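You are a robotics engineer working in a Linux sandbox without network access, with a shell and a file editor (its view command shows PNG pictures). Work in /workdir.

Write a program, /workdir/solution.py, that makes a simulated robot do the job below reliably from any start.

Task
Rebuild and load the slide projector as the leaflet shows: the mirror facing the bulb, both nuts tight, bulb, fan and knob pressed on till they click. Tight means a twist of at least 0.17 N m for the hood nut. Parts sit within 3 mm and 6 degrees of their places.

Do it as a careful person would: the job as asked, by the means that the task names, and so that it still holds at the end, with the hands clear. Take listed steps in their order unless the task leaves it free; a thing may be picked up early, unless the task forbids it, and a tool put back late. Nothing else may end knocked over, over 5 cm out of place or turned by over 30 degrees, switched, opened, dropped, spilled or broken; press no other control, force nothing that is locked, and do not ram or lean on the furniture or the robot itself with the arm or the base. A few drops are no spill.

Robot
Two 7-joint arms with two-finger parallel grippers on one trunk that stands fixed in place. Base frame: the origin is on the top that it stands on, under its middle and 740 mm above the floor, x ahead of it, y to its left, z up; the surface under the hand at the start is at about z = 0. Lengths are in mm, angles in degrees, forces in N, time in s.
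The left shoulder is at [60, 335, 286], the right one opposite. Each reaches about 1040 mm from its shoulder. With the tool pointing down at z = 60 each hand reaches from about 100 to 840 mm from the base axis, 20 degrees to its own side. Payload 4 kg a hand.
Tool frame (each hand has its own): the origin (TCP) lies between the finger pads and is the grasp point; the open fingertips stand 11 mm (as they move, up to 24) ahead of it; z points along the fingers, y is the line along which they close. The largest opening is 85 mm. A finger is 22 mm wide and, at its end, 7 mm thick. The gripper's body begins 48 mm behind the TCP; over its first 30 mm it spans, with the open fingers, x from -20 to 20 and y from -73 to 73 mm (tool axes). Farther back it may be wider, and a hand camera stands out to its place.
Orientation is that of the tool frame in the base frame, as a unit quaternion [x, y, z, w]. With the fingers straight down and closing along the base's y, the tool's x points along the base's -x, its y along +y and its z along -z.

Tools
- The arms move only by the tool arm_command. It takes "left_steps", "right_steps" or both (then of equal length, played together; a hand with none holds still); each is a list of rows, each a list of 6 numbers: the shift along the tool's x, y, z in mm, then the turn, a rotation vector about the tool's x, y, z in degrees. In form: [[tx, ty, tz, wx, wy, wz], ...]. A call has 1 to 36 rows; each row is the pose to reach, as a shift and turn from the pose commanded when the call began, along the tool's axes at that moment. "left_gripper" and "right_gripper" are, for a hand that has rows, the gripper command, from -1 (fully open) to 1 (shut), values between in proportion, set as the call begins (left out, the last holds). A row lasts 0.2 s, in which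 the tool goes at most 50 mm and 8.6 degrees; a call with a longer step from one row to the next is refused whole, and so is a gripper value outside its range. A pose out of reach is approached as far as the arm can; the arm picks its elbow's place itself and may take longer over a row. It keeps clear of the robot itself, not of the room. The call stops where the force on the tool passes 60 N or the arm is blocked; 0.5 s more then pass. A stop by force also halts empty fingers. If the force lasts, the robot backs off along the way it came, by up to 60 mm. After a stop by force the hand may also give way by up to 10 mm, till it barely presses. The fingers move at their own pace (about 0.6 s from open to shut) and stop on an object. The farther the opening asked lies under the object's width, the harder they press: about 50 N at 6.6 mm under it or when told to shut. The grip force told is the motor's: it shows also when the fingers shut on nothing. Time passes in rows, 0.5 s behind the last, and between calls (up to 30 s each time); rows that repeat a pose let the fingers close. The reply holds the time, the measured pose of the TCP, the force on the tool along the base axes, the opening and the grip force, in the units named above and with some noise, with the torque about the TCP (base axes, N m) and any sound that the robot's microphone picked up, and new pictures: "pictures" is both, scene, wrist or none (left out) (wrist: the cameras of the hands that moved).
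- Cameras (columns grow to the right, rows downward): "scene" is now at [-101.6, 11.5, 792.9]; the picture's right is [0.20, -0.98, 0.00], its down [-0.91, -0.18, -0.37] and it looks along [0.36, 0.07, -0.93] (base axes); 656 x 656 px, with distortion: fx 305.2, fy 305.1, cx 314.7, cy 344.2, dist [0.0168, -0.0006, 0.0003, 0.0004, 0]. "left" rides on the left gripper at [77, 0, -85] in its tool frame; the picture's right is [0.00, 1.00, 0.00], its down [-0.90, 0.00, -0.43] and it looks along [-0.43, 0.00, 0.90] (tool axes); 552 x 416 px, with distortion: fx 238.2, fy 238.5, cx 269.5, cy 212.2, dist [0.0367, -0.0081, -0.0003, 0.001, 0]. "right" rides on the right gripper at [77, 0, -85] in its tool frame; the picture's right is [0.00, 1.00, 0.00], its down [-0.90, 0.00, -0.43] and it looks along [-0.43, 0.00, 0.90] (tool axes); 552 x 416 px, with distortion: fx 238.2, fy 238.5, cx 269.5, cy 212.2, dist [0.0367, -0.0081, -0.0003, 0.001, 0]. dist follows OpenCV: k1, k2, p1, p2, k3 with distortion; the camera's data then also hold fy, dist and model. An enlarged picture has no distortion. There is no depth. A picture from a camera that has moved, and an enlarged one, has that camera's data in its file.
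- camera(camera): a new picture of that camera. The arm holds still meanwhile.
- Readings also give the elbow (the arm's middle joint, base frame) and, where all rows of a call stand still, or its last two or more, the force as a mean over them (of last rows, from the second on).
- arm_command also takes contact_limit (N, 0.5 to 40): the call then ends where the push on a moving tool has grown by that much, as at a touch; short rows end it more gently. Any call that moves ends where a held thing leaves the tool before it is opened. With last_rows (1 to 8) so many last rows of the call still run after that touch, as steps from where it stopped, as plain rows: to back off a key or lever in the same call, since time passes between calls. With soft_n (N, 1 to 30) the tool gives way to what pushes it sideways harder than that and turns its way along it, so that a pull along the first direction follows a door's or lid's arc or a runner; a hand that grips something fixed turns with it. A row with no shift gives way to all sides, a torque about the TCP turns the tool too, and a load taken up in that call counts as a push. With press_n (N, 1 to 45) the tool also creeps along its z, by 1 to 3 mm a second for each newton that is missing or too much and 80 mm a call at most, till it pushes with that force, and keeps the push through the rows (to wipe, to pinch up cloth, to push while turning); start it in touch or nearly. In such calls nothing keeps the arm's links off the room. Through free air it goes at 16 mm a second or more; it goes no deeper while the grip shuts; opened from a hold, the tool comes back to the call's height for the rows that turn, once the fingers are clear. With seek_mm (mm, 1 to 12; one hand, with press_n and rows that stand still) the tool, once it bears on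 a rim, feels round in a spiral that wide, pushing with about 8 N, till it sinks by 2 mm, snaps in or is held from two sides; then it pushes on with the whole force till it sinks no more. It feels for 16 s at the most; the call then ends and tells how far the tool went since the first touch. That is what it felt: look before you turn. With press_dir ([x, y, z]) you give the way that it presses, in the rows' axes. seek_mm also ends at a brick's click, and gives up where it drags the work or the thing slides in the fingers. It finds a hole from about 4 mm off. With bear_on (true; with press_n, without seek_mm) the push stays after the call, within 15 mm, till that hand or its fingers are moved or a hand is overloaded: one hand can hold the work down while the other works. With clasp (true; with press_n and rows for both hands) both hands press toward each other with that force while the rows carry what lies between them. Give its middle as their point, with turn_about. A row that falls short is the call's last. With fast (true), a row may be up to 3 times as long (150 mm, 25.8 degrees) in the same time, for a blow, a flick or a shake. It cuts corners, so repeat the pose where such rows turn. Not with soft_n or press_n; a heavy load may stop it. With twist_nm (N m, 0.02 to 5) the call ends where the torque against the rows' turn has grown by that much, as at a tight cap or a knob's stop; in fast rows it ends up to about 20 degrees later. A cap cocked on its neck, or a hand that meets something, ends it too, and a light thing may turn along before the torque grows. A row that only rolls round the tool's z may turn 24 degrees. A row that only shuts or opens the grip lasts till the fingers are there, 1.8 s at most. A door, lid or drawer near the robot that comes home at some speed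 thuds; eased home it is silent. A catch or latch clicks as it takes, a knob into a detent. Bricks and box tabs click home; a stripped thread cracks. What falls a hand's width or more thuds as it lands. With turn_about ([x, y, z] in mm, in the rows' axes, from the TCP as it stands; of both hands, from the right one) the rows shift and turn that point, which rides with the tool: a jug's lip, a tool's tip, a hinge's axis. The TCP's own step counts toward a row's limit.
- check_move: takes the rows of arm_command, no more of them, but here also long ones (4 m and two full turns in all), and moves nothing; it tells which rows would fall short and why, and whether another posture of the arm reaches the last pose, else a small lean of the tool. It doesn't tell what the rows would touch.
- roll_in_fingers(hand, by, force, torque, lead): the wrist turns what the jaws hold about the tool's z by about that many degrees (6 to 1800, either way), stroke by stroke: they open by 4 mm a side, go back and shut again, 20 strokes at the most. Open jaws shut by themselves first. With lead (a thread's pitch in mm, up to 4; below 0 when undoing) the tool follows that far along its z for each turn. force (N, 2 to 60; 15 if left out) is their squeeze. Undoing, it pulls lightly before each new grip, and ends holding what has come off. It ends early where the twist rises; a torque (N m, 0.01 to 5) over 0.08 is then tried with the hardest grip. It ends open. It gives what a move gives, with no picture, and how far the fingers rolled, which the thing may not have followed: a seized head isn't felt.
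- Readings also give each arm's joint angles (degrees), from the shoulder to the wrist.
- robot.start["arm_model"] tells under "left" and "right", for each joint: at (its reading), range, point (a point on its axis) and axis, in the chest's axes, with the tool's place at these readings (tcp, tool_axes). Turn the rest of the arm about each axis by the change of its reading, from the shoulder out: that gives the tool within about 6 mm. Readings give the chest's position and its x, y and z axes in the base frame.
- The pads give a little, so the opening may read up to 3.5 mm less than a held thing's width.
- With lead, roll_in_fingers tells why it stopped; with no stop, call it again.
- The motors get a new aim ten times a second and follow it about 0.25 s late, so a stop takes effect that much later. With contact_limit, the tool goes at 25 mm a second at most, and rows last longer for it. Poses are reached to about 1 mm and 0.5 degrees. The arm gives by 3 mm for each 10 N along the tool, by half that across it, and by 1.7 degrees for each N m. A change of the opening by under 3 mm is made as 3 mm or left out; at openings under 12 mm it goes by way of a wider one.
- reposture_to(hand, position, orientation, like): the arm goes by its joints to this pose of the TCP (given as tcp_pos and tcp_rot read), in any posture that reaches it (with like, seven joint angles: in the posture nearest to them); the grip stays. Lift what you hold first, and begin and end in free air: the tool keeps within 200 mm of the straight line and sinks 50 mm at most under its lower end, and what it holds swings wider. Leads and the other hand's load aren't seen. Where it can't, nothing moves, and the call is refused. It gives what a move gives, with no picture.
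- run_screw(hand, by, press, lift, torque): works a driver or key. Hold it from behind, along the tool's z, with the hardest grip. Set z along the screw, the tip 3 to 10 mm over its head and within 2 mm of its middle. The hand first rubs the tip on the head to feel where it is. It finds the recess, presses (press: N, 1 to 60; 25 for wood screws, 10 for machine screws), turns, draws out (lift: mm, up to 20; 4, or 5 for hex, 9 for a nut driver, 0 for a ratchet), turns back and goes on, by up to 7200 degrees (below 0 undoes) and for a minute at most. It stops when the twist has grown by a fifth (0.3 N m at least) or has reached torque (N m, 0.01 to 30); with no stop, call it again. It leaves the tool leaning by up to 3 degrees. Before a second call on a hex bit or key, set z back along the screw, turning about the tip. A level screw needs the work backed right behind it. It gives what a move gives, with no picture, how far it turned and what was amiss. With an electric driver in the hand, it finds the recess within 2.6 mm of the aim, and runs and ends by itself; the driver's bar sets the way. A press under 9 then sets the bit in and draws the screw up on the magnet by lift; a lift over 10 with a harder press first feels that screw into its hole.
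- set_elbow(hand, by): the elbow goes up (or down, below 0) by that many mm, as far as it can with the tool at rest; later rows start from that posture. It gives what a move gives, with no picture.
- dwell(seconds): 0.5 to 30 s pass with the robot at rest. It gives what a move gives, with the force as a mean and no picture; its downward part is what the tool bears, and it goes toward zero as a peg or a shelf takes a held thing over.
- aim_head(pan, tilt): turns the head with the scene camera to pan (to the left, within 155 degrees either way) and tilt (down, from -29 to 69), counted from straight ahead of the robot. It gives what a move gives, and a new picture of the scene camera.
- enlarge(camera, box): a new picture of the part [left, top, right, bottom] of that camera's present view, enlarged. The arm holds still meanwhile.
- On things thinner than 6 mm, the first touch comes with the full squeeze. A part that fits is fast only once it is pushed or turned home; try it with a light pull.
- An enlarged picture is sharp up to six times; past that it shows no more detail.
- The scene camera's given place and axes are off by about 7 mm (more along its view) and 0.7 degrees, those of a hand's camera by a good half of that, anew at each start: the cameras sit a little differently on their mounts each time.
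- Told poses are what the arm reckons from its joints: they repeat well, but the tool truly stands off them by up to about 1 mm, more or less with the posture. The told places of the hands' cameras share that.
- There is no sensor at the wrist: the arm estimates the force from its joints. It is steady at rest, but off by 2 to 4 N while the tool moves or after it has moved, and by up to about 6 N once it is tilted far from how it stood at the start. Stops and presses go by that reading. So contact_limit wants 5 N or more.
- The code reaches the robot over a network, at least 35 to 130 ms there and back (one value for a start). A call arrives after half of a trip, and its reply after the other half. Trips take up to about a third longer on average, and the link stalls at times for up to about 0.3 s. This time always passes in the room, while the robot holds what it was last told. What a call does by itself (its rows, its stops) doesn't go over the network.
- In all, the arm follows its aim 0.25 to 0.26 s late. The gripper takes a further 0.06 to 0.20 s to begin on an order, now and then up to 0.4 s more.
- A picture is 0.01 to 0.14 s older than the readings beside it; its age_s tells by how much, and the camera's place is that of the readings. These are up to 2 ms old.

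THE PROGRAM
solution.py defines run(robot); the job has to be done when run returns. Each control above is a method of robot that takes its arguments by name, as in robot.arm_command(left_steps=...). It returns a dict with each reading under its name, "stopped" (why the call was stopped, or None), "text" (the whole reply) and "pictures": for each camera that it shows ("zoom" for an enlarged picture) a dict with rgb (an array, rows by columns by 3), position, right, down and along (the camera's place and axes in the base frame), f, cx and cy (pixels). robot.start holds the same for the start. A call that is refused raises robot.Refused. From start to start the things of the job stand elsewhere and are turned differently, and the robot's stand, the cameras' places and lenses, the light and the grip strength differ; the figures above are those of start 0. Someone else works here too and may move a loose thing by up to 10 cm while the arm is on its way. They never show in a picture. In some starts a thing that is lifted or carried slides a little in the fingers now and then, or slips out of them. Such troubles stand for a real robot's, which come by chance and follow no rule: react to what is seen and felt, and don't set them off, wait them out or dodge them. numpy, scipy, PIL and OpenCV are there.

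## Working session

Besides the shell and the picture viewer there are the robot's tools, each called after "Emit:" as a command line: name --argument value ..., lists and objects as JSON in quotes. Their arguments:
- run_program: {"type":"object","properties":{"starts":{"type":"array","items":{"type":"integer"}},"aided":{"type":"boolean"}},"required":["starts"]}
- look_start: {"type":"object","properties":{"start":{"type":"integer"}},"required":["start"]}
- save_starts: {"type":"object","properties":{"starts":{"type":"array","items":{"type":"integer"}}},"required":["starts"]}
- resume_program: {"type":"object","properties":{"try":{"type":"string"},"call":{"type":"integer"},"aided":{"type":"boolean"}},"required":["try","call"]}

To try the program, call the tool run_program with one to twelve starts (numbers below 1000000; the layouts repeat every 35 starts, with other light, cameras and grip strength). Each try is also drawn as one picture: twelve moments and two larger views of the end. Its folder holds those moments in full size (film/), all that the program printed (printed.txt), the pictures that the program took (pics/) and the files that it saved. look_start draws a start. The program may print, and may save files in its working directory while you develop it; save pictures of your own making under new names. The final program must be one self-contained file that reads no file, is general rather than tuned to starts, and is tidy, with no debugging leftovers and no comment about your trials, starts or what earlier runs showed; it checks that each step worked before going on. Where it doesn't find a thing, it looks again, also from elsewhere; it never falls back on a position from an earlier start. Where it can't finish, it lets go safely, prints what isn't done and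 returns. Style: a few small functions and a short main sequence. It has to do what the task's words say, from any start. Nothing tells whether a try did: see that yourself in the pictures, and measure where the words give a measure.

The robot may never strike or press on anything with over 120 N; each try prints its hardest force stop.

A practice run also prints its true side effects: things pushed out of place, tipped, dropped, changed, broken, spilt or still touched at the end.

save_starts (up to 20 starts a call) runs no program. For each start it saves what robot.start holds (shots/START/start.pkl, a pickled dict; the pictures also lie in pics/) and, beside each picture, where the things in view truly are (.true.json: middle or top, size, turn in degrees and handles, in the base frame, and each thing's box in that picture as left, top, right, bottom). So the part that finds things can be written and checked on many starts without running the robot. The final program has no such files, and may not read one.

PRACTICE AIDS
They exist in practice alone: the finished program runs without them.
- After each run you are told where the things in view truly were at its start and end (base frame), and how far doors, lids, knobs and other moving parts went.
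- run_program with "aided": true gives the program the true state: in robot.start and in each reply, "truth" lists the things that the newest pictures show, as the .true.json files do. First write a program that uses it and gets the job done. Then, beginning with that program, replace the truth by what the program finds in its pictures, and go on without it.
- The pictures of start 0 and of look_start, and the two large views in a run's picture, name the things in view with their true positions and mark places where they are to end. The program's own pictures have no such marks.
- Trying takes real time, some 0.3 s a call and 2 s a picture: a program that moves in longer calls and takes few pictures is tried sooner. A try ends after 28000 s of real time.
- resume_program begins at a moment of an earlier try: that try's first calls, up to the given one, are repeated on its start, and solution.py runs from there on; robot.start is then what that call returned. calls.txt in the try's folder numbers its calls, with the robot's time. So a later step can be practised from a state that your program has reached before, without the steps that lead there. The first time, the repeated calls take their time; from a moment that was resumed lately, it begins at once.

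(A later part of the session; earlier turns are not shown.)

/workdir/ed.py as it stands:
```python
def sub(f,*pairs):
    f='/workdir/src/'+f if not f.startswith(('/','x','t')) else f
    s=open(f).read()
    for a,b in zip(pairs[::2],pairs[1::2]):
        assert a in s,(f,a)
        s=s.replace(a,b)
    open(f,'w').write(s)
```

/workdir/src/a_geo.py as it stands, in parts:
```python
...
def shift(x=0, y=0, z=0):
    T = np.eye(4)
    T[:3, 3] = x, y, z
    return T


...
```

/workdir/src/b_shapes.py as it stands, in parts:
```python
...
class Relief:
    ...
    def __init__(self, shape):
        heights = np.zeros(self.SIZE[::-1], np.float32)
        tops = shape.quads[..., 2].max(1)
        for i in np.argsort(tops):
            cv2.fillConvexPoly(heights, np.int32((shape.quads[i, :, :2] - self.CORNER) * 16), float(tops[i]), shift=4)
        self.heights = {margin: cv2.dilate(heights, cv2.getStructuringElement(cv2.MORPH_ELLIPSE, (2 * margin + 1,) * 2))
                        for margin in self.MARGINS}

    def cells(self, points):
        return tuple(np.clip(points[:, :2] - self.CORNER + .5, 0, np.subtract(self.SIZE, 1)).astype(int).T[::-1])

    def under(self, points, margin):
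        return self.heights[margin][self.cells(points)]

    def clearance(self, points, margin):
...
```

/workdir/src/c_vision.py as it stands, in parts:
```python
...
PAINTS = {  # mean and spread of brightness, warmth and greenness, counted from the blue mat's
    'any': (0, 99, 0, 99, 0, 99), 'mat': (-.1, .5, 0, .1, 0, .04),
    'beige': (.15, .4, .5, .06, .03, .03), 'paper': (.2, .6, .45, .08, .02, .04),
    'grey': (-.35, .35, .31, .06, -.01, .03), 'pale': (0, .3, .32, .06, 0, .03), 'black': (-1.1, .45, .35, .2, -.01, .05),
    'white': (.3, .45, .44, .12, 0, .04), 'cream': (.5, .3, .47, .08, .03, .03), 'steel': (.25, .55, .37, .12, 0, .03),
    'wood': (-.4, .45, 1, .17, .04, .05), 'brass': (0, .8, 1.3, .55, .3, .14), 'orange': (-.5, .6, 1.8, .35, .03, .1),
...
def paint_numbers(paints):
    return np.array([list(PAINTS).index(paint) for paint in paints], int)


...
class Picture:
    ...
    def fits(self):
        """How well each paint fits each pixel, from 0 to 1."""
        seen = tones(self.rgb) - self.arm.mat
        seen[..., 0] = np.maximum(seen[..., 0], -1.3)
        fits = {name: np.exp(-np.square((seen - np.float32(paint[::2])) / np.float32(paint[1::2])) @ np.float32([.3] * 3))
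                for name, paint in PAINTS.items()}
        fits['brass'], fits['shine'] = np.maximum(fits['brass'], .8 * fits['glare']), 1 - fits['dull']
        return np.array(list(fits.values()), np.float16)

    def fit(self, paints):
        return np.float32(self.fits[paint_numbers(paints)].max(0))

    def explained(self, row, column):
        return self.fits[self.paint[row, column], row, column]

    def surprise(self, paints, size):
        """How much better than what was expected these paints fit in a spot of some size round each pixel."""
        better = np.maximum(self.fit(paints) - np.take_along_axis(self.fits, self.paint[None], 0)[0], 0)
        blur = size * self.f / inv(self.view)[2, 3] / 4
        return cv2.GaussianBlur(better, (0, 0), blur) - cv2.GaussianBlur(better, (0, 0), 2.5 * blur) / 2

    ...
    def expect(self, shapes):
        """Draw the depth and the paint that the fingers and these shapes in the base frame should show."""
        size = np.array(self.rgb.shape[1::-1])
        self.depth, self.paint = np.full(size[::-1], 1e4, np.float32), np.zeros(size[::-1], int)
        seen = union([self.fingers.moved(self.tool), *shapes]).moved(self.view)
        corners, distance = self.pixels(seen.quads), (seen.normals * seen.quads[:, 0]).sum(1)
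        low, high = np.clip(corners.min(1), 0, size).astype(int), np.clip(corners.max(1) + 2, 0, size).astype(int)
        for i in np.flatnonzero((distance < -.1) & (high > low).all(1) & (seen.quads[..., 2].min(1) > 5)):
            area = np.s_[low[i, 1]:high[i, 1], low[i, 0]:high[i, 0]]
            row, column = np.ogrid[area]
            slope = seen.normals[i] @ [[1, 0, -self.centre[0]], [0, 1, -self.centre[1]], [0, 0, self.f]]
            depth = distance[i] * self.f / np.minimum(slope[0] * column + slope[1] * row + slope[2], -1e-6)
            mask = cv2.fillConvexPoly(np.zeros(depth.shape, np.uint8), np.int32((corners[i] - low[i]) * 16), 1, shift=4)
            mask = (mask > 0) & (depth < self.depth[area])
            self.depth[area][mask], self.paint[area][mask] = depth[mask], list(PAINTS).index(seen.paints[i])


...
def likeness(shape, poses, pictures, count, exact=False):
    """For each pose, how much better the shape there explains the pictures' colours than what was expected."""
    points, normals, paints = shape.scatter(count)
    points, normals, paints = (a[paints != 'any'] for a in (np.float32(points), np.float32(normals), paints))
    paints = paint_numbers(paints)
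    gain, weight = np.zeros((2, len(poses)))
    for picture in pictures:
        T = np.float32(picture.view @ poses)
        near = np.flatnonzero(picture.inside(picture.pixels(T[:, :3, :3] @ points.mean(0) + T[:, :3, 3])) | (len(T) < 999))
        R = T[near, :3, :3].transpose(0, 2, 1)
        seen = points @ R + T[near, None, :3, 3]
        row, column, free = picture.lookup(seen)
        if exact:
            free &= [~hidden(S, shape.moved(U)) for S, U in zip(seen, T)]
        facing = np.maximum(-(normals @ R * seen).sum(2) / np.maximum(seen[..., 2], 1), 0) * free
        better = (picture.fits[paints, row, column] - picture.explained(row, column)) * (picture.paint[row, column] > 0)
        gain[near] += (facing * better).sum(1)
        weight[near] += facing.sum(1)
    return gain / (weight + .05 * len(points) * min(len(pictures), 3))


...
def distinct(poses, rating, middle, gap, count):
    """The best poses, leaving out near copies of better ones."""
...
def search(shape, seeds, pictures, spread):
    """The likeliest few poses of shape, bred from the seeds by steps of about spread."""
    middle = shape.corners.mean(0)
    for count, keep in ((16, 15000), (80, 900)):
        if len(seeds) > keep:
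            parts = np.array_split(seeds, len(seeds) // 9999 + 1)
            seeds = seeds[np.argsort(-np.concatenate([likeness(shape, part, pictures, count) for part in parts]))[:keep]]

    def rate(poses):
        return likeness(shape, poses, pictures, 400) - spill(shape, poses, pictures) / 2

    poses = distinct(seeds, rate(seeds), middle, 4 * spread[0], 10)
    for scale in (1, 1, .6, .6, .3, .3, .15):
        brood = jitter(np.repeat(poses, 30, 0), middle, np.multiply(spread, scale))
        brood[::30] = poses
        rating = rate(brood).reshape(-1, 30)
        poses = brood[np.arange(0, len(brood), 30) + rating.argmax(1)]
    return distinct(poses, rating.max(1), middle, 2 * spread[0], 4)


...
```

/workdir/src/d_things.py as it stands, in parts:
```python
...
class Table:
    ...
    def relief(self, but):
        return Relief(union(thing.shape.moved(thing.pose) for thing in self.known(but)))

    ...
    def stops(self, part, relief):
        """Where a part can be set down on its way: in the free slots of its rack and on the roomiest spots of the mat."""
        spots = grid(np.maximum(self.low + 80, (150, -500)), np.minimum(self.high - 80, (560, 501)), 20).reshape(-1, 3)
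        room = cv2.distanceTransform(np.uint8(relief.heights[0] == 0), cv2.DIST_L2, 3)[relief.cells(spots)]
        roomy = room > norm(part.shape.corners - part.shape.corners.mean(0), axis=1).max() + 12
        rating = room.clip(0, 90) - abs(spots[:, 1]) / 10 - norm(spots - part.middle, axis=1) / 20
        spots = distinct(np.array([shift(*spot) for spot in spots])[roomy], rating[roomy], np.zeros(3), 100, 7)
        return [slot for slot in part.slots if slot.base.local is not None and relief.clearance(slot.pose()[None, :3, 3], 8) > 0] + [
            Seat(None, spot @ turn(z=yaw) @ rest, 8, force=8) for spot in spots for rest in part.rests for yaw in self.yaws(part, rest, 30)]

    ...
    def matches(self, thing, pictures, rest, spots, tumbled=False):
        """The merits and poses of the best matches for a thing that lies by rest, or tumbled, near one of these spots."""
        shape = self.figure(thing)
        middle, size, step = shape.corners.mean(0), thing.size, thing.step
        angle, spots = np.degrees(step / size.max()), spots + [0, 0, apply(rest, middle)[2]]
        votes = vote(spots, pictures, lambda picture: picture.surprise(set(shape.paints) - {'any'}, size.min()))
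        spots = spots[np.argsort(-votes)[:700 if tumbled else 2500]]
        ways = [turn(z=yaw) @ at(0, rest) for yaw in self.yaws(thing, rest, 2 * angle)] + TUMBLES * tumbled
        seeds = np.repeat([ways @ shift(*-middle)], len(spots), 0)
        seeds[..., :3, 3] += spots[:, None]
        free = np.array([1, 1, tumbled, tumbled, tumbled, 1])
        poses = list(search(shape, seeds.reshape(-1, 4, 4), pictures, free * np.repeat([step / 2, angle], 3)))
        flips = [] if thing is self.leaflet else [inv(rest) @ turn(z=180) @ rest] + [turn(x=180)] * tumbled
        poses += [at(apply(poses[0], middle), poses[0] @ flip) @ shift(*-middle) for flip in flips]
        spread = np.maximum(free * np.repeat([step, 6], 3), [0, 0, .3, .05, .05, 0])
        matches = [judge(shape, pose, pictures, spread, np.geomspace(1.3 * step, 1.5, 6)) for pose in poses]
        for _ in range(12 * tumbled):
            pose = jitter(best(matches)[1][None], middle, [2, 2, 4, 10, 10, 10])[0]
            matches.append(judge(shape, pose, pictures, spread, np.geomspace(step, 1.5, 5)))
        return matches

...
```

```bash
cd /workdir; ./errs 024; df -h /workdir | tail -1; du -sh runs
```

```text
held bulb            n= 22 median [-1.1  0.1 -0.8] p80 2.1 max 2.8
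held condenser       n= 35 median [ 0.4 -0.1 -0.5] p80 1.8 max 4.7
held fan             n= 14 median [-0.  -0.4  0.2] p80 1.3 max 1.9
held heat            n= 14 median [ 0.4 -0.3 -0.3] p80 1.3 max 1.5
held hood            n= 14 median [ 0.1 -0.5  0.1] p80 1.3 max 1.6
held knob            n=  4 median [ 0.   1.  -0.3] p80 1.2 max 1.3
held lens            n= 14 median [-0.   0.4  0. ] p80 0.9 max 1.5
held magazine        n= 16 median [-0.1  0.2 -0.2] p80 1.3 max 1.4
held mirror          n= 14 median [ 0.7 -0.2 -0.5] p80 1.6 max 3.0
held nut             n=  4 median [ -9.4 -83.6  12. ] p80 171.2 max 174.0
held slide           n= 94 median [ 0.  -0.   0.1] p80 1.3 max 6.5
inspect condenser    n= 15 median [0.2 0.  0.3] p80 1.1 max 1.6
inspect heat         n=  6 median [ 0.1 -0.1  0.4] p80 1.1 max 1.3
inspect hood         n=  7 median [0.1 0.1 0.6] p80 1.6 max 1.7
inspect magazine     n=  7 median [ 0.3 -0.  -0.7] p80 2.4 max 3.1
inspect mirror       n=  7 median [ 0.3 -0.2  0.4] p80 1.5 max 1.6
inspect slide        n= 43 median [0.4 0.1 0.4] p80 1.3 max 2.2
024_start75 inspect magazine 76 [0.19, -3.08, -0.3] 1.00
024_start77 held slide 80 [1.8, -0.51, 2.54] 0.97
024_start77 held slide 82 [5.75, 0.19, 3.13] 0.82
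024_start78 held nut 55 [-25.69, -165.69, 46.62] 0.96
024_start78 held nut 57 [-18.64, -166.48, 24.17] 1.01
024_start79 held condenser 30 [4.01, 1.74, -1.8] 0.44
024_start80 held bulb 9 [-2.77, 0.31, 0.57] 0.66
024_start80 held condenser 28 [2.09, -0.99, -1.72] 1.04
024_start81 held mirror 20 [0.94, -1.8, -1.98] 1.13
024_start81 held mirror 22 [0.99, -1.62, -2.38] 1.16
/dev/vda        252G  7.1G   75G   9% /
5.6G	runs
```

```bash
cd /workdir; W=260 ./lg 024_start73 'plan fan' v | head -22; echo; W=260 ./lg 024_start81 'plan fan' v | head -42
```

```text
plan fan 0.94 0.78 right 0 0 
 #75 t=255.3 left 12 [-224.5 -165.5 -61.5 -3.9 15. -27.4] -> [298.9, 599.8, 398.9] F[0.5, 0.9, -0.2] o85.3 q[-27 6 25 84 -3 91 4] 
 #76 t=263.9 right 35 [-692.4 -602.7 257.5 0.2 -0.1 -100.8] {'right_gripper': 0.31} -> [284.7, 317.7, 139.8] F[-0.5, 1.1, 0.3] o29.2 q[ 67 63 -17 33 16 85 -23] 
refit fan 1.31 [1.23 1.23 0.08] [-0.02 0.02 -5.81] [3]
 #78 t=267.4 right 7 [ 0.5 -0.6 69.1 0.2 -0.2 5.8] -> [285.0, 317.7, 70.7] F[1.3, -0.1, 1.0] o29.2 q[ 66 66 -16 39 15 76 -30] 
 #79 t=268.6 right 2 [ 0.5 -0.6 4.6 0. 0.2 -0.2] {'contact_limit': 10} -> [284.6, 318.4, 66.1] F[0.9, 0.0, 0.7] o29.2 q[ 66 67 -16 39 15 75 -29] 
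 #80 t=270.8 right 7 [ 0.3 0.1 25. -0. 0.1 0.3] {'contact_limit': 8} -> [284.8, 318.4, 40.7] F[1.2, 0.5, 0.2] o29.2 q[ 66 69 -18 40 17 73 -30] 
 #81 t=272.6 right 3 [0. 0. 0. 0. 0. 0.] {'right_gripper': 1.0} -> [284.8, 318.6, 41.0] F[1.2, 0.4, 0.0] o0.0 q[ 66 69 -18 40 17 73 -30] 
trouble fan the fan is not in the fingers ['fan'] 
 #82 t=274.2 right 3 [0. 0. 0. 0. 0. 0.] {'right_gripper': 0.70} -> [284.8, 318.6, 40.9] F[1.4, 0.4, 0.1] o13.0 q[ 66 69 -18 40 17 73 -30] 
 #83 t=277.4 right 12 [ -0.3 -0.1 -150. 0. -0. 0. ] -> [284.3, 318.5, 190.8] F[1.3, 1.6, 0.7] o13.0 q[ 68 63 -17 24 15 94 -28] 
 #84 t=285.6 right 35 [-660.6 638.6 -208.5 0.1 0.1 94.9] -> [299.9, -600.4, 397.4] F[1.1, 1.2, 0.0] o13.0 q[-29 6 22 84 -2 91 4] 
 #85 t=289.4 left 13 [-83.3 88.2 39.7 1.8 13. 50.8] {'left_gripper': -1.0} -> [308.7, 478.7, 360.3] F[0.9, 0.9, 0.2] o85.3 q[-14 -13 13 109 4 71 29] 
 #86 t=293.4 left 16 [-70.4 135.7 152.3 -11.8 -5.9 60.8] {'left_gripper': -1.0} -> [263.8, 365.2, 181.5] F[0.6, 0.3, 0.7] o85.3 q[ 8 -4 18 137 1 47 73] 
 #88 t=296.4 left 8 [ 30.1 -18.1 -2.9 -11.5 -8.6 -27.1] {'left_gripper': -1.0} -> [293.8, 346.0, 184.8] F[-1.2, 1.8, -1.3] o85.3 q[ 11 11 17 122 -3 61 45] 
 #89 t=298.7 left 8 [ 42.9 6.1 -8.2 -3. -16.2 -32.7] {'left_gripper': -1.0} -> [325.5, 315.3, 185.6] F[-1.6, 0.3, -1.8] o85.3 q[ 18 27 21 106 -6 79 10] 
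 #91 t=302.5 left 12 [-17.4 34.9 10. 30. 0.2 51.8] {'left_gripper': -1.0} -> [302.7, 282.3, 185.5] F[-0.5, 1.4, -0.8] o85.3 q[ 37 20 8 116 15 70 27] 
locate fan 1.20 80.01 [ 318.7 391.5 -0. -0. -0. -178.3] [4]
match fan 1.20 [ 318.7 391.5 -0. -0. -0. -178.3] 
marks fan [0.] 
plan fan 1.17 0.49 left 2 0 
 #93 t=326.3 left 16 [-47.8 -85.4 79.1 -23.5 15.8 -61.7] {'left_gripper': 0.31} -> [344.6, 392.5, 140.4] F[-0.8, 1.2, -0.2] o28.8 q[ 10 21 26 119 -8 54 20] 

plan fan 1.03 0.53 left 2 0 
 #77 t=244.3 left 12 [ -70.3 -163.8 163.4 -1.4 2.9 -5.4] {'left_gripper': 0.31} -> [395.8, 454.7, 139.9] F[-1.5, -0.7, 2.3] o29.3 q[ 4 31 40 108 -23 62 7] 
refit fan 1.32 [1.29 0.15 0.36] [0.01 0.01 2.64] [3]
 #79 t=248.1 left 7 [-4.7 0.6 69.7 -0.5 -0. -2.4] -> [381.7, 441.8, 73.4] F[-1.1, 0.2, 0.8] o29.3 q[ 3 37 37 115 -31 51 11] 
 #80 t=249.3 left 2 [ 1.1 -0.2 5.1 0.1 -0. 0.1] {'contact_limit': 10} -> [381.8, 442.2, 68.2] F[-0.4, 0.1, 1.4] o29.3 q[ 2 37 36 115 -31 51 12] 
 #81 t=251.4 left 7 [ 4.9 0.1 24.6 -0.1 0. 0. ] {'contact_limit': 8} -> [381.4, 441.9, 43.6] F[-0.9, 0.9, 1.0] o29.3 q[ 1 40 34 116 -34 47 14] 
 #82 t=253.0 left 3 [0. 0. 0. 0. 0. 0.] {'left_gripper': 1.0} -> [381.4, 441.9, 43.7] F[-0.9, 0.8, 0.9] o0.0 q[ 1 40 34 116 -34 47 14] 
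trouble fan the fan is not in the fingers ['fan'] 
 #83 t=254.6 left 3 [0. 0. 0. 0. 0. 0.] {'left_gripper': 0.70} -> [381.4, 441.9, 43.6] F[-1.0, 0.8, 1.0] o12.8 q[ 1 40 34 116 -34 47 14] 
 #84 t=257.7 left 12 [ -31.3 -0.3 -146.7 0. 0. -0. ] -> [381.4, 442.4, 193.4] F[-1.2, 0.1, 1.1] o12.8 q[ 9 24 44 107 -19 69 1] 
 #85 t=260.9 left 5 [-9.4 0.9 4.9 -1.3 -3. -5.5] {'left_gripper': -1.0} -> [374.5, 434.5, 190.2] F[-0.5, -0.7, 1.8] o85.3 q[ 8 25 44 107 -21 71 -2] 
 #87 t=265.3 left 13 [-6.5 17.3 2.6 20.9 2.7 56.6] {'left_gripper': -1.0} -> [382.6, 417.5, 189.9] F[0.2, 0.5, 1.8] o85.3 q[ 18 23 33 108 0 65 26] 
 #88 t=268.4 left 12 [ 12. 15.2 -0.8 18.3 -10.3 57. ] {'left_gripper': -1.0} -> [391.5, 400.6, 185.6] F[1.8, 1.2, 2.2] o85.3 q[ 28 24 22 112 21 61 53] 
 #90 t=273.2 left 17 [-31.7 7.5 18.2 -33. 19.5 -92.1] {'left_gripper': -1.0} -> [372.7, 433.0, 186.0] F[-1.2, -1.2, 0.4] o85.3 q[ 10 19 40 113 -16 61 14] 
 #91 t=277.9 left 18 [ -8.2 -40.5 -0.7 -34.5 -12.5 -107.8] {'left_gripper': -1.0} -> [347.8, 466.7, 185.5] F[-2.6, -0.1, -1.6] o85.3 q[ -7 19 60 129 -51 64 -39] 
locate fan 1.27 63.13 [351.2 496.2 0.2 -0. 0. 1.2] [4]
match fan 1.27 [351.2 496.2 0.2 -0. 0. 1.2] 
marks fan [0.] 
plan fan 2.71 1.36 left 4 0 
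 #93 t=289.5 left 18 [38.7 75.5 37. 42.5 3.7 81.8] {'left_gripper': 0.31} -> [386.8, 532.6, 134.0] F[-1.4, -0.9, 1.8] o28.7 q[-13 43 38 91 -24 81 12] 
refit fan 1.31 [ 1.02 -0.03 0.28] [0.02 0.02 0.01] [5]
 #95 t=293.0 left 7 [-12.1 0.4 72. 0. -0.2 -0.4] -> [358.6, 502.3, 74.3] F[-1.9, -0.6, 2.1] o28.7 q[-12 46 36 101 -27 70 14] 
 #96 t=294.1 left 2 [ 2.5 -0.3 4.7 0.2 0.4 0.3] {'contact_limit': 10} -> [358.9, 503.3, 69.2] F[-1.7, -0.3, 2.9] o28.7 q[-11 46 37 102 -28 69 15] 
 #97 t=296.3 left 7 [10. 0.3 23.2 -0.3 -0.2 -0.1] {'contact_limit': 8} -> [358.4, 502.0, 43.3] F[-1.0, -0.4, 2.1] o28.7 q[-13 49 35 102 -30 66 17] 
 #98 t=297.9 left 3 [0. 0. 0. 0. 0. 0.] {'left_gripper': 1.0} -> [358.5, 502.0, 43.5] F[-0.9, -0.6, 2.4] o15.9 q[-13 49 35 102 -30 66 17] 
 #99 t=302.1 left 12 [-12.7 0.1 -27.2 0. 0. 0. ] {'contact_limit': 14} -> [358.6, 502.3, 73.8] F[-2.3, -0.5, 0.3] o15.9 q[-12 46 36 102 -28 69 15] 
 #100 t=310.4 left 36 [-384.8 129.2 70.4 35.3 0.8 78.9] -> [190.3, 139.1, 172.4] F[0.6, -0.5, 1.8] o15.9 q[ 58 18 10 118 -7 67 -3] 
 #101 t=312.4 left 5 [-28.1 35.4 11.1 4.8 -1.7 10.1] -> [144.4, 131.9, 174.2] F[1.2, -0.6, 1.4] o15.9 q[ 65 18 5 119 -6 68 -5] 
held fan 0.94 [ 0.24 0.48 -0.44 0.05 -0.37 0.21] [6]
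truth err(tool) [-0.18 -0.68 0.75] tilt 0 mine 0.55 
there body 0.70 [0.61 0.48 0.46 0.01] 
pin body 0.72 [ 0.01 -0.19 0.19 -0.04] [7]
 #103 t=318.8 left 9 [26.5 -1.1 55.9 -0. 0.6 -0. ] {'contact_limit': 10} -> [145.4, 132.3, 111.6] F[0.8, -0.2, 1.7] o15.9 q[ 65 26 6 124 -7 55 -2] 
held fan 0.97 [-0.37 0.09 0.29 0.11 0.62 0.01] [8]
truth err(tool) [ 0.05 -0.4 0.77] tilt 0 mine 0.69 
there body 0.80 [-0.02 -0.45 0.97 -0.07] 
pin body 0.84 [-0.01 -0.07 0.04 -0.03] [9]
 #105 t=321.9 left 3 [ 4.1 0.3 7.8 -0.2 -0.6 0.1] {'contact_limit': 10} -> [145.4, 131.2, 103.3] F[1.0, 0.4, 2.2] o15.9 q[ 65 27 6 124 -8 54 -2] 
 #106 t=324.9 left 15 [11.3 -0.6 25.1 0.2 -0.3 0. ] {'contact_limit': 12} -> [145.5, 131.5, 89.2] F[1.1, -0.2, 3.7] o15.9 q[ 65 30 6 125 -8 51 -2] ["stopped in row 11 (left hand): TOUCH"]
gap fan 1.39 [ 0.09 -0.22 1.39] False 
 #107 t=326.5 left 3 [0. 0. 0. 0. 0. 0.] {'left_gripper': 0.45} -> [145.4, 132.0, 89.0] F[0.8, 0.0, 2.1] o23.5 q[ 65 30 6 125 -8 51 -2] 
 #108 t=328.3 left 5 [-12.8 0.1 -27.1 -0. 0. 0. ] -> [145.2, 131.6, 119.3] F[1.5, 0.3, 0.6] o23.5 q[ 65 25 6 123 -7 57 -3] 
```

```bash
cd /workdir; export OMP_NUM_THREADS=1; python3 - <<'EOF'
from ed import sub
sub('c_vision.py',
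'''        """How well each paint fits each pixel, from 0 to 1."""''','''        """How well each paint fits each pixel, from 0 to 255."""''',
'''        fits = {name: np.exp(-np.square((seen - np.float32(paint[::2])) / np.float32(paint[1::2])) @ np.float32([.3] * 3))
                for name, paint in PAINTS.items()}
        fits['brass'], fits['shine'] = np.maximum(fits['brass'], .8 * fits['glare']), 1 - fits['dull']
        return np.array(list(fits.values()), np.float16)

    def fit(self, paints):
        return np.float32(self.fits[paint_numbers(paints)].max(0))

    def explained(self, row, column):
        return self.fits[self.paint[row, column], row, column]
''','''        fits = {name: np.uint8(255 * np.exp(-np.square((seen - paint[::2]) / paint[1::2]) @ np.float32([.3] * 3)))
                for name, paint in zip(PAINTS, np.float32(list(PAINTS.values())))}
        fits['brass'], fits['shine'] = np.maximum(fits['brass'], fits['glare'] // 5 * 4), 255 - fits['dull']
        return np.array(list(fits.values()))

    def fit(self, paints):
        return self.fits[paint_numbers(paints)].max(0) / np.float32(255)

    def explained(self, row, column, paint=None):
        """How well a paint, else the expected one, fits at these pixels, from 0 to 1."""
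        return self.fits[self.paint[row, column] if paint is None else paint, row, column] / np.float32(255)
''',
"np.maximum(self.fit(paints) - np.take_along_axis(self.fits, self.paint[None], 0)[0], 0)","np.maximum(self.fit(paints) - self.explained(*np.indices(self.paint.shape, sparse=True)), 0)",
"np.zeros(size[::-1], int)","np.zeros(size[::-1], np.uint8)",
"(picture.fits[paints, row, column] - picture.explained(row, column))","(picture.explained(row, column, paints) - picture.explained(row, column))",
"len(seeds) // 9999 + 1","len(seeds) * count // 99999 + 1")
sub('b_shapes.py',
'''        heights = np.zeros(self.SIZE[::-1], np.float32)
        tops = shape.quads[..., 2].max(1)
        for i in np.argsort(tops):
            cv2.fillConvexPoly(heights, np.int32((shape.quads[i, :, :2] - self.CORNER) * 16), float(tops[i]), shift=4)
        self.heights = {margin: cv2.dilate(heights, cv2.getStructuringElement(cv2.MORPH_ELLIPSE, (2 * margin + 1,) * 2))
                        for margin in self.MARGINS}
''','''        self.tenths = {0: np.zeros(self.SIZE[::-1], np.uint16)}
        tops = shape.quads[..., 2].max(1)
        for i in np.argsort(tops):
            cv2.fillConvexPoly(self.tenths[0], np.int32((shape.quads[i, :, :2] - self.CORNER) * 16), float(10 * tops[i]), shift=4)
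''',
'''        return self.heights[margin][self.cells(points)]
''','''        if margin not in self.tenths:
            self.tenths[margin] = cv2.dilate(self.tenths[0], cv2.getStructuringElement(cv2.MORPH_ELLIPSE, (2 * margin + 1,) * 2))
        return self.tenths[margin][self.cells(points)] / 10

    def room(self, points):
        """How far each point is from the nearest thing."""
        return cv2.distanceTransform(np.uint8(self.tenths[0] == 0), cv2.DIST_L2, 3)[self.cells(points)]
''')
sub('d_things.py',"cv2.distanceTransform(np.uint8(relief.heights[0] == 0), cv2.DIST_L2, 3)[relief.cells(spots)]","relief.room(spots)",
"seeds = np.repeat([ways @ shift(*-middle)], len(spots), 0)","seeds = np.repeat(np.float32([ways @ shift(*-middle)]), len(spots), 0)")
sub('c_vision.py',"    poses = distinct(seeds, rate(seeds), middle, 4 * spread[0], 10)","    poses = np.float64(distinct(seeds, rate(seeds), middle, 4 * spread[0], 10))")
EOF
grep -n "heights\[" src/*.py; sed -i 's/^arms,P,tr=load(2); W=Table()/arms,P,tr=load(2); P=[p for p in P if p.name in ("survey","body")]; print(len(P)); W=Table()/' t44.py; python3 t44.py
```

```text
src/e_arms.py:101:            places[:, 2] = np.minimum(np.maximum.accumulate(heights), np.maximum.accumulate(heights[::-1])[::-1])
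python peak 10 anon 3 file 7 cpu 0
import peak 96 anon 46 file 50 cpu 0
24
load peak 214 anon 158 file 52 cpu 1
mat peak 275 anon 216 file 53 cpu 1
body peak 327 anon 228 file 54 cpu 6
leaflet peak 327 anon 217 file 54 cpu 9
calib peak 327 anon 230 file 54 cpu 11
stock peak 329 anon 217 file 55 cpu 47
1.181197895120022
fallen peak 329 anon 236 file 55 cpu 54
1.1124615602798669
fallen peak 337 anon 233 file 55 cpu 65
```

```bash
cd /workdir; for s in 73 75 77 78 79 80 81; do echo -n "$s: "; grep -h "^confirm\|^review" runs/024_start$s/log.txt | sed 's/confirm //; s/ slide//; s/ condenser/C/; s/heat //; s/review .*\(\[[0-9]*\]\)/\1|/' | tr '\n' ' '; echo; done
```

```text
73: mirror 1.36  [26]| mirror 1.27  rearC 0.94  filter 1.08  frontC 0.96  [46]| lens 0.97  magazine 0.53  white 1.02  blue 0.98  yellow 0.99  green 0.37  red 0.33  orange 0.40  [116]| lens 0.99  magazine 0.77  white 0.32  blue 0.28  yellow 0.13  green 0.75  red 0.75  orange 1.02  [124]| 
75: mirror 1.22  [20]| mirror 1.29  rearC 0.91  filter 0.96  frontC 0.94  [40]| lens 0.84  magazine 0.82  white 1.02  blue 1.00  yellow 1.07  green 0.94  red 0.82  orange 1.05  [114]| 
77: mirror 1.28  [20]| mirror 1.34  rearC 1.12  filter 0.87  frontC 0.93  [40]| lens 0.52  magazine 0.80  white 1.12  blue 0.97  yellow 0.99  green 0.84  red 0.90  orange 1.07  [144]| 
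78: mirror 1.24  [20]| mirror 1.35  rearC 1.08  filter 0.94  frontC 0.96  [42]| lens 0.34  magazine 0.83  white 1.05  blue 0.96  yellow 0.94  green 0.91  red 0.92  orange 1.06  [112]| lens 0.64  magazine 0.82  white 1.09  blue 1.09  yellow 1.03  green 0.94  red 0.96  orange 0.90  [116]| 
79: mirror 1.19  [24]| mirror 1.11  rearC 0.82  filter 0.97  frontC 0.94  [53]| lens 1.09  magazine 0.81  white 1.08  blue 1.02  yellow 1.01  green 0.81  red 0.79  orange 0.99  [123]| 
80: mirror 1.25  [24]| mirror 1.30  rearC 1.01  filter 1.09  frontC 0.92  [55]| lens 0.46  magazine 0.79  white 1.07  blue 1.02  yellow 0.87  green 0.82  red 0.71  orange 1.01  [129]| lens 0.48  magazine 0.77  white 1.01  blue 0.98  yellow 0.92  green 0.82  red 0.87  orange 1.04  [133]| 
81: mirror 1.24  [26]| mirror 1.36  rearC 1.06  filter 1.03  frontC 1.01  [46]| lens 0.69  magazine 0.88  white 1.09  blue 0.93  yellow 0.92  green 0.86  red 0.83  orange 1.10  [116]| 
```

```bash
cd /workdir; cat dm; ./lg 024_start73 'inspect orange' | head -60; python3 -c "
import cv2,glob,numpy as np
f=[glob.glob(f'runs/024_start{s}/dbg/{n}*.jpg')[0] for s,n in ((73,116),(73,124),(78,112),(80,129))]
cv2.imwrite('tmp/m.jpg',np.vstack([cv2.imread(x) for x in f]))"
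```

```text
#!/bin/bash
# dm RUN_startK cols scale n1 n2 ... : montage of debug overlays into tmp/m.jpg
D=/workdir/runs/$1/dbg; c=$2; s=$3; shift 3
python3 /workdir/mont.py /workdir/tmp/m.jpg $c $s $(for n in "$@"; do ls $D/$(printf %03d $n)_*.jpg; done)
inspect orange slide 1.20 [ 0.21 -0.29 -0.23] [114]
truth err(tool) [-0.17 -0.37 0.94] tilt 0 mine 0.00 
==== checkpoint orange_slide call 473 cpu 235.43 
there body 0.51 [ 0.01 0.33 -1.39 -0.1 ] 
pin body 0.66 [1.1 0.14 1.28 0.09] [115]
confirm lens 0.97 
confirm magazine 0.53 
confirm white slide 1.02 
confirm blue slide 0.98 
confirm yellow slide 0.99 
confirm green slide 0.37 
confirm red slide 0.33 
confirm orange slide 0.40 
review ['green slide', 'red slide', 'orange slide'] [116]
locate body 1.00 0.37 [230.2 99.2 0.2 0. 0. 83.6] [117]
match body 1.00 [230.2 99.2 0.2 0. 0. 83.6] 
marks body [0.] 
locate green slide 0.88 2.15 [283.3 65.7 68.4 1. -1.6 83.2] [118]
match green slide 0.88 [283.3 65.7 68.4 1. -1.6 83.2] 
marks green slide [0.38 0.38 0.12 0.11 0.56 0.55 0.13 0.14] 
==== checkpoint green_slide call 494 cpu 262.52 
locate body 0.98 0.18 [230.2 99.3 0.4 0. 0. 83.6] [119]
match body 0.98 [230.2 99.3 0.4 0. 0. 83.6] 
marks body [0.] 
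locate red slide 0.92 2.57 [285.7 83.2 68.3 0.6 -0.4 83.5] [120]
match red slide 0.92 [285.7 83.2 68.3 0.6 -0.4 83.5] 
marks red slide [0.63 0.63 0.14 0.14 0.63 0.63 0.12 0.13] 
==== checkpoint red_slide call 509 cpu 277.05 
locate body 0.98 0.06 [230.1 99.2 0.4 0. 0. 83.6] [121]
match body 0.98 [230.1 99.2 0.4 0. 0. 83.6] 
marks body [0.] 
locate orange slide 1.00 2.42 [287.7 100.9 68.6 0.5 -0.9 83.4] [122]
match orange slide 1.00 [287.7 100.9 68.6 0.5 -0.9 83.4] 
marks orange slide [0.38 0.38 0.2 0.2 0.46 0.46 0.24 0.24] 
==== checkpoint orange_slide call 524 cpu 290.73 
there body 0.54 [-0.95 -0.84 0.35 -0.55] 
pin body 0.75 [0.85 0.65 0.18 0.46] [123]
confirm lens 0.99 
confirm magazine 0.77 
confirm white slide 0.32 
confirm blue slide 0.28 
confirm yellow slide 0.13 
confirm green slide 0.75 
confirm red slide 0.75 
confirm orange slide 1.02 
review ['white slide', 'blue slide', 'yellow slide'] [124]
locate body 0.96 0.37 [230.3 99.2 0.2 0. 0. 83.6] [125]
match body 0.96 [230.3 99.2 0.2 0. 0. 83.6] 
marks body [0.] 
locate white slide 0.91 2.24 [277.5 11.5 68.6 0.1 0.2 83.6] [126]
match white slide 0.91 [277.5 11.5 68.6 0.1 0.2 83.6] 
marks white slide [0.59 0.58 0.31 0.32 0.33 0.34 0.27 0.27] 
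==== checkpoint white_slide call 546 cpu 317.64 
locate body 0.95 0.23 [230.4 99.4 0.2 0. 0. 83.6] [127]
match body 0.95 [230.4 99.4 0.2 0. 0. 83.6] 
marks body [0.] 
locate blue slide 0.65 3.12 [279.1 29.5 73.1 0.8 -1. 83.3] [128]
match blue slide 0.65 [279.1 29.5 73.1 0.8 -1. 83.3] 
locate blue slide 0.80 4.45 [ 279.1 29.3 68.7 120.1 -134. 0.9] [129]
match blue slide 0.80 [ 279.1 29.3 68.7 120.1 -134. 0.9] 
```

View /workdir/tmp/m.jpg

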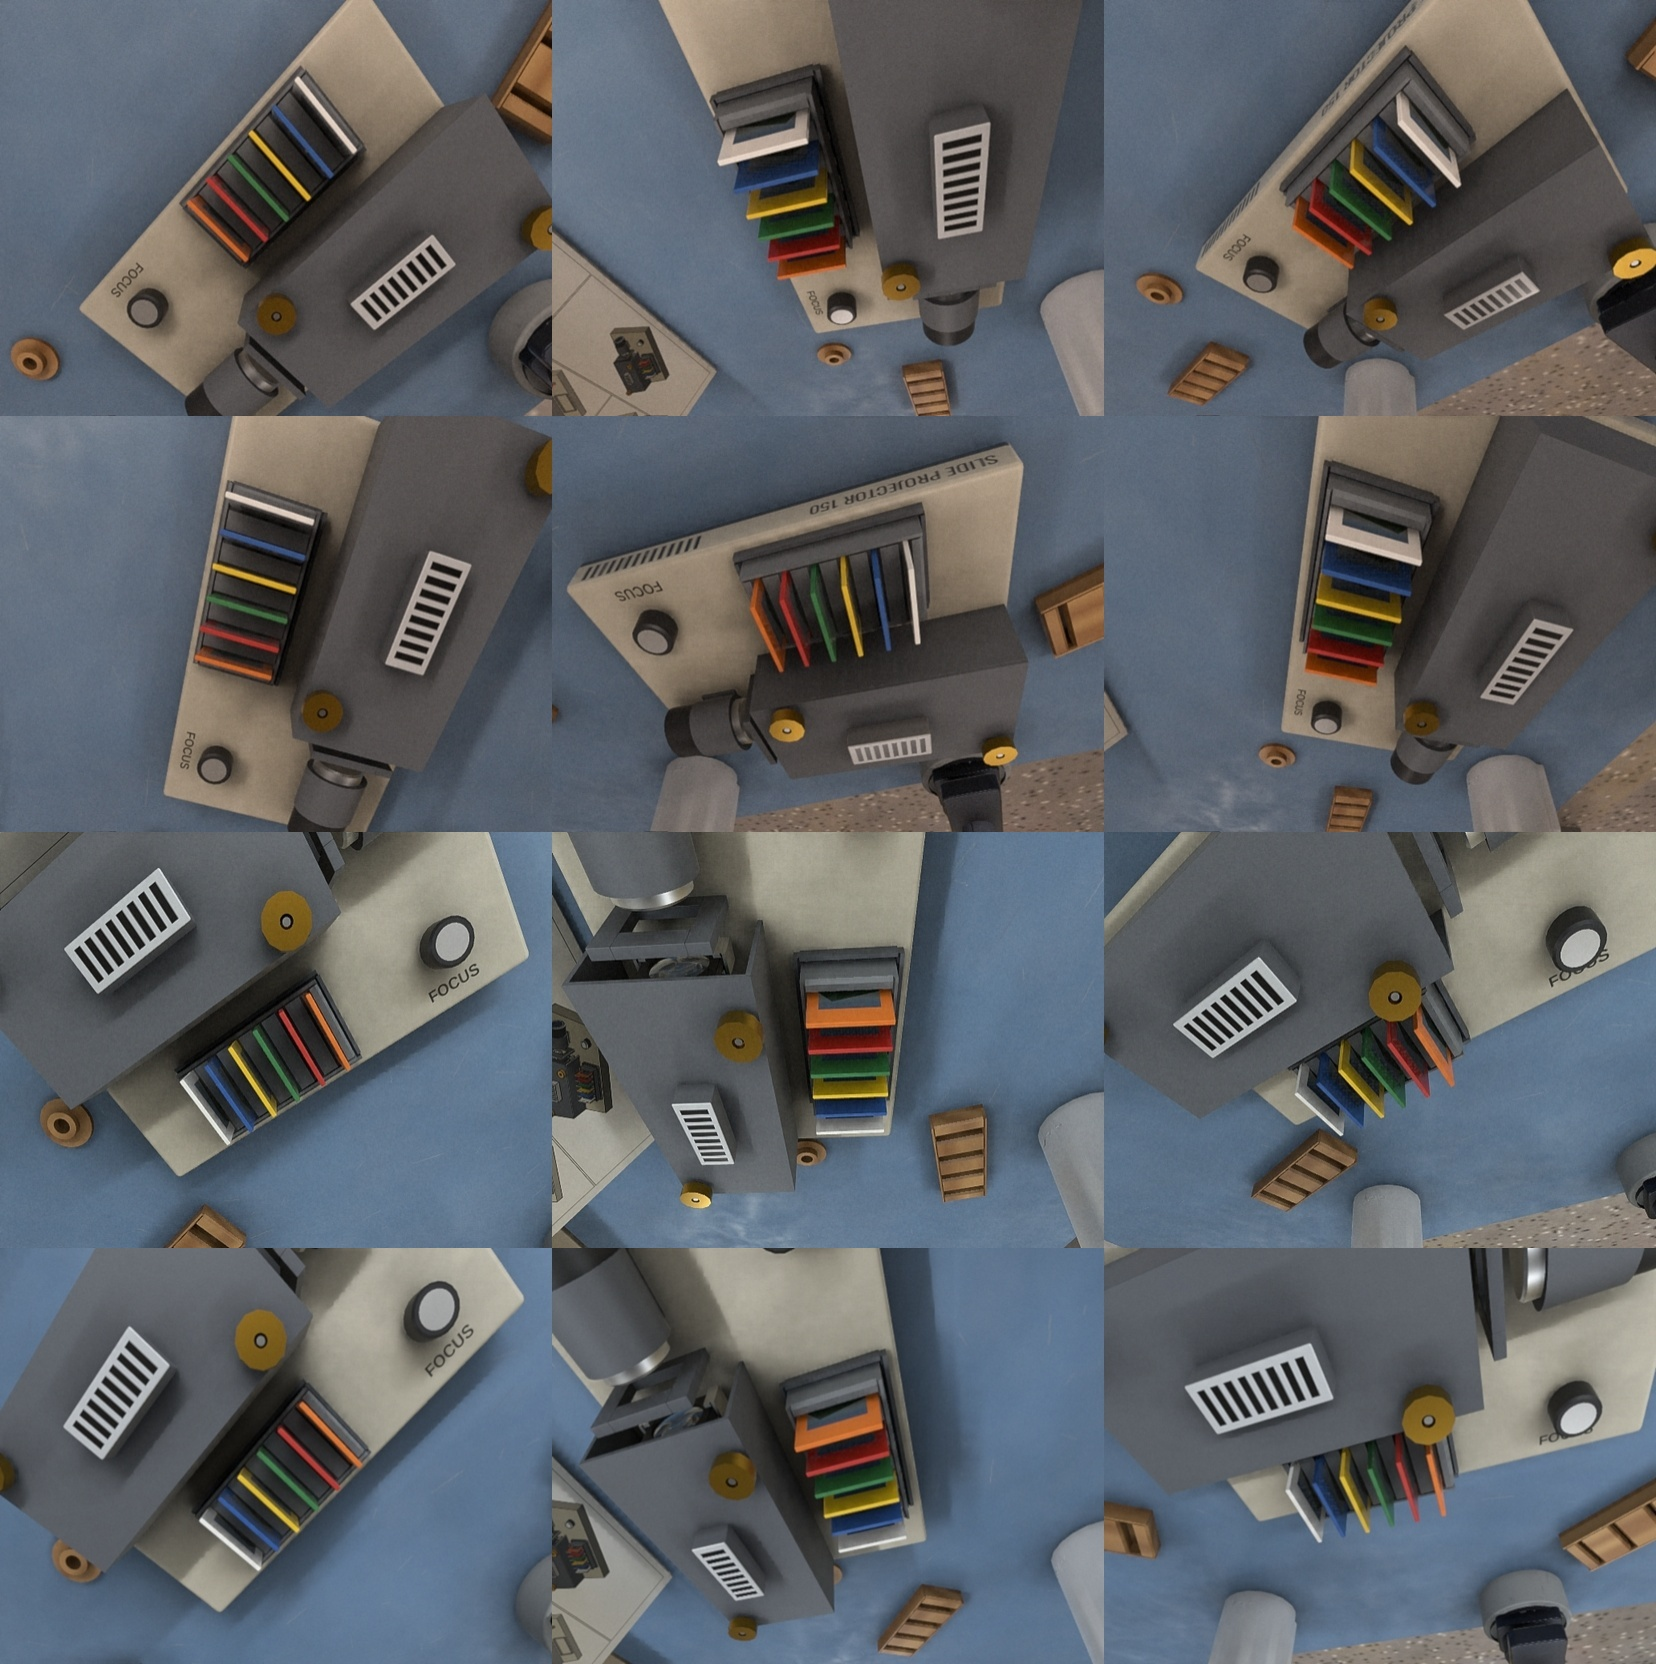

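```bash
cd /workdir; W=250 ./lg 024_start75 'gap lens' v | head -16; echo ...; W=250 ./lg 024_start75 'plan lens.*left' v | head -16; echo; ./lg 024_start77 'plan white' | head -32
```

```text
gap lens 1.37 [ 0.48 -0.14 1.37] False 
 #327 t=1291.6 right 3 [0. 0. 0. 0. 0. 0.] {'right_gripper': -0.26} -> [121.7, 26.3, 75.8] F[1.8, -1.2, 1.5] o53.6 q[ 65 30 -20 120 19 33 76] 
 #328 t=1293.8 right 5 [ -0.1 -0.1 -30. 0. -0. -0. ] -> [121.4, 25.6, 106.4] F[0.9, 1.2, -0.5] o53.6 q[ 63 27 -23 118 17 38 78] 
 #329 t=1296.8 right 9 [ 8.8 -0. -21.3 -0.2 0.1 39.9] {'right_gripper': 1.0} -> [112.8, 26.3, 128.0] F[1.3, 0.0, 1.0] o0.0 q[ 70 23 -15 117 9 41 45] 
 #330 t=1300.5 right 9 [ 9.3 -7.6 -31.9 -2. 4.2 53.3] {'right_gripper': 1.0} -> [100.8, 27.9, 159.0] F[1.0, 1.6, 0.9] o0.0 q[ 80 16 -3 120 2 40 -3] 
 #331 t=1302.9 right 8 [ -3.5 -10.2 31.3 -2.1 -4.3 46.6] {'right_gripper': 1.0} -> [91.2, 28.2, 127.5] F[0.8, -0.3, 1.1] o0.0 q[ 92 22 9 118 -4 41 -45] 
 #332 t=1305.3 right 8 [-7.2 -6.3 0. 0.5 -0.2 39.8] {'right_gripper': 1.0} -> [81.5, 28.6, 127.9] F[0.8, 0.2, 1.2] o0.0 q[100 22 18 119 -10 40 -80] 
 #333 t=1307.4 right 7 [ 0.3 -0.2 43.7 -0.4 0.2 0.1] {'contact_limit': 10} -> [80.8, 31.0, 110.7] F[0.0, 1.0, 1.7] o0.0 q[ 99 24 17 119 -11 38 -79] ["stopped in row 5 (right hand): TOUCH"]
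trouble lens the right arm did not get there: stopped in row 5 (right hand): TOUCH [] 
 #334 t=1309.0 right 3 [0. 0. 0. 0. 0. 0.] {'right_gripper': 0.70} -> [80.8, 29.4, 110.8] F[0.2, 0.2, 0.9] o13.0 q[100 24 17 119 -11 38 -80] 
 #335 t=1311.6 right 9 [ 0.2 0.4 -109.2 -0. -0. -0. ] -> [81.4, 29.4, 220.1] F[3.0, 0.3, 0.0] o13.0 q[102 13 19 110 -5 58 -86] 
 #336 t=1315.7 right 11 [ 57. 1.6 -29.8 -2.6 -14.9 -21.6] {'right_gripper': -1.0} -> [138.4, 22.7, 249.5] F[2.0, -0.1, 0.9] o85.0 q[ 81 17 18 100 -17 75 -40] 
 #338 t=1320.5 right 17 [ 2. 0.8 -0.9 -12.4 5.6 -58.9] {'right_gripper': -1.0} -> [140.0, 23.1, 250.3] F[0.2, 0.7, 1.9] o85.0 q[83 17 8 98 -2 74 3] 
 #339 t=1324.5 right 16 [ 0.1 3. 0.3 -12.4 -5.9 -58.4] {'right_gripper': -1.0} -> [143.3, 22.3, 249.6] F[1.2, 1.2, 1.5] o85.0 q[84 18 -2 99 13 74 46] 
 #341 t=1329.6 right 18 [-36.2 -82.5 36.8 -0.2 27.3 60.6] {'right_gripper': -1.0} -> [120.0, -68.6, 223.5] F[-0.2, 0.6, 2.4] o85.0 q[ 80 -10 2 134 1 40 -1] 
locate lens 1.26 23.17 [120.4 26. 64.4 -85.4 -58.7 79.4] [67]
...
plan lens 3.56 1.68 left 13 0 
 #343 t=1341.2 right 28 [-417. 294. -292.6 -16.2 -8.9 124.4] -> [300.7, -600.5, 398.4] F[0.0, 0.0, 1.7] o85.0 q[ 11 13 76 84 -12 93 17] 
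 #344 t=1345.6 reposture_to right -> [300.1, -599.6, 399.9] F[1.8, -1.3, 2.9] o85.0 q[-47 6 1 83 0 91 0] 
 #345 t=1350.2 left 17 [-199.7 290.4 65.5 -5.9 5.3 24.6] {'left_gripper': -0.40} -> [379.7, 256.6, 335.0] F[0.5, 1.3, -0.4] o59.8 q[ -4 -2 -15 104 -1 71 -35] 
 #346 t=1354.3 left 16 [-364.7 87.1 127.8 3.1 -7.1 27.6] {'left_gripper': -0.40} -> [96.8, 28.2, 176.3] F[-0.1, 0.6, 0.1] o59.8 q[ 44 16 -46 122 15 49 -95] 
refit lens 1.36 [-1.34 -0.32 -0.42] [ 0. -0.02 1.77] [68]
 #348 t=1357.6 left 7 [-0.7 1.5 53.9 -0.2 -0.1 -1.9] -> [96.9, 27.6, 122.4] F[-0.2, 1.2, 0.9] o59.8 q[ 52 22 -40 127 23 38 -105] 
 #349 t=1359.4 left 4 [-0.8 0.7 21. 0. -0.1 -0. ] {'contact_limit': 10} -> [96.0, 26.4, 101.6] F[0.4, 1.3, 0.8] o59.8 q[ 54 25 -37 128 26 34 -108] 
 #350 t=1361.6 left 7 [ 0.2 -0.6 25.2 0.2 0.4 -0. ] {'contact_limit': 8} -> [96.0, 27.0, 76.3] F[-0.1, -0.5, 0.3] o59.8 q[ 59 28 -32 130 31 29 -112] 
 #351 t=1363.6 left 3 [0. 0. 0. 0. 0. 0.] {'left_gripper': 1.0} -> [96.1, 26.9, 76.6] F[0.2, -0.4, 0.4] o46.8 q[ 59 28 -32 130 31 29 -112] 
 #352 t=1365.7 left 11 [ 0.1 0.1 -30. 0. -0. -0. ] {'contact_limit': 14} -> [95.2, 27.1, 84.5] F[-1.2, 0.9, -4.0] o46.8 q[ 57 27 -34 129 28 31 -110] ["stopped in row 6 (left hand): TOUCH"]
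 #353 t=1366.9 left 2 [ 1. 0.2 7.9 -0.3 0.6 -0.3] -> [96.5, 26.3, 80.8] F[-2.1, 1.7, 7.1] o46.8 q[ 61 27 -31 130 31 30 -114] 
 #354 t=1368.9 left 3 [0. 0. 0. 0. 0. 0.] {'left_gripper': -0.26} -> [96.7, 26.1, 80.7] F[0.3, 1.8, -0.6] o53.6 q[ 61 27 -31 130 31 30 -114] 
 #355 t=1370.7 left 5 [ 0.7 0.2 -30. -0. 0. 0. ] -> [97.3, 26.9, 107.4] F[1.2, 0.4, -1.7] o53.6 q[ 56 23 -35 128 25 35 -108] 
trouble lens the lens is stuck ['body'] 
 #356 t=1372.3 left 3 [0. 0. 0. 0. 0. 0.] {'left_gripper': -0.42} -> [97.3, 26.8, 107.5] F[1.4, 0.4, -1.7] o60.8 q[ 56 23 -35 128 25 35 -108] 

plan white slide 3.26 2.72 left 9 0 
refit slide rack 1.35 [ 0.94 -0.17 -0.31] [-0.01 0.06 -0.11] [75]
held white slide 0.96 [ 0.43 -0.1 2.56 -0.17 -0.55 -0.05] [76]
truth err(tool) [1.33 0.88 1.44] tilt 2 mine 0.62 
there body 0.75 [-0.48 -0.22 0.82 -0.24] 
pin magazine 0.87 [ 0.04 -0.21 -0.13 0.14] [77]
held white slide 0.98 [-0.03 0.01 0.11 0.02 -0.41 -0.02] [78]
truth err(tool) [ 1.7 -0.21 1.58] tilt 3 mine 0.54 
there body 0.82 [ 0.28 -0.09 0.76 -0.09] 
pin magazine 0.88 [ 0.05 -0.29 -0.13 0.24] [79]
gap white slide 19.20 [ 3.37 4.13 19.2 ] False 
held white slide 0.97 [-1.49 0.46 0.31 1.31 5.53 -0.3 ] [80]
truth err(tool) [ 1.8 -0.51 2.54] tilt 10 mine 5.62 
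there body 0.63 [ 1.63 1.22 1.08 -0.05] 
pin magazine 0.89 [ 0.03 -0.26 -0.08 0.23] [81]
gap white slide 18.93 [-5.05 0.81 18.93] False 
held white slide 0.82 [-1. -0.29 -0.43 -1.57 0.7 0.13] [82]
truth err(tool) [5.75 0.19 3.13] tilt 11 mine 1.62 
there body 0.79 [-1.6 -0.34 0.66 0.47] 
pin magazine 0.90 [-0.01 -0.18 0.02 0.31] [83]
gap white slide 19.06 [ 3.7 -1.9 19.06] False 
trouble white slide the white slide does not go in ['magazine'] 
locate magazine 1.08 0.44 [230.2 220.1 40.2 0.1 -0.2 -88.7] [84]
match magazine 1.08 [230.2 220.1 40.2 0.1 -0.2 -88.7] 
marks magazine [0.] 
locate white slide 0.53 23.05 [229.7 265.1 69.4 -0.4 -0.1 -87.9] [85]
match white slide 0.53 [229.7 265.1 69.4 -0.4 -0.1 -87.9] 
locate white slide 0.59 1.19 [228.6 265.7 69.2 -0.8 -0. -88.6] [86]
match white slide 0.59 [228.6 265.7 69.2 -0.8 -0. -88.6] 
locate white slide 0.37 0.46 [228.6 265.2 69. 0. -0.6 -87.7] [87]
match white slide 0.37 [228.6 265.2 69. 0. -0.6 -87.7] 
locate white slide 0.44 inf [229.2 264.6 69.2 0.1 0.2 -87.6] [88]
```

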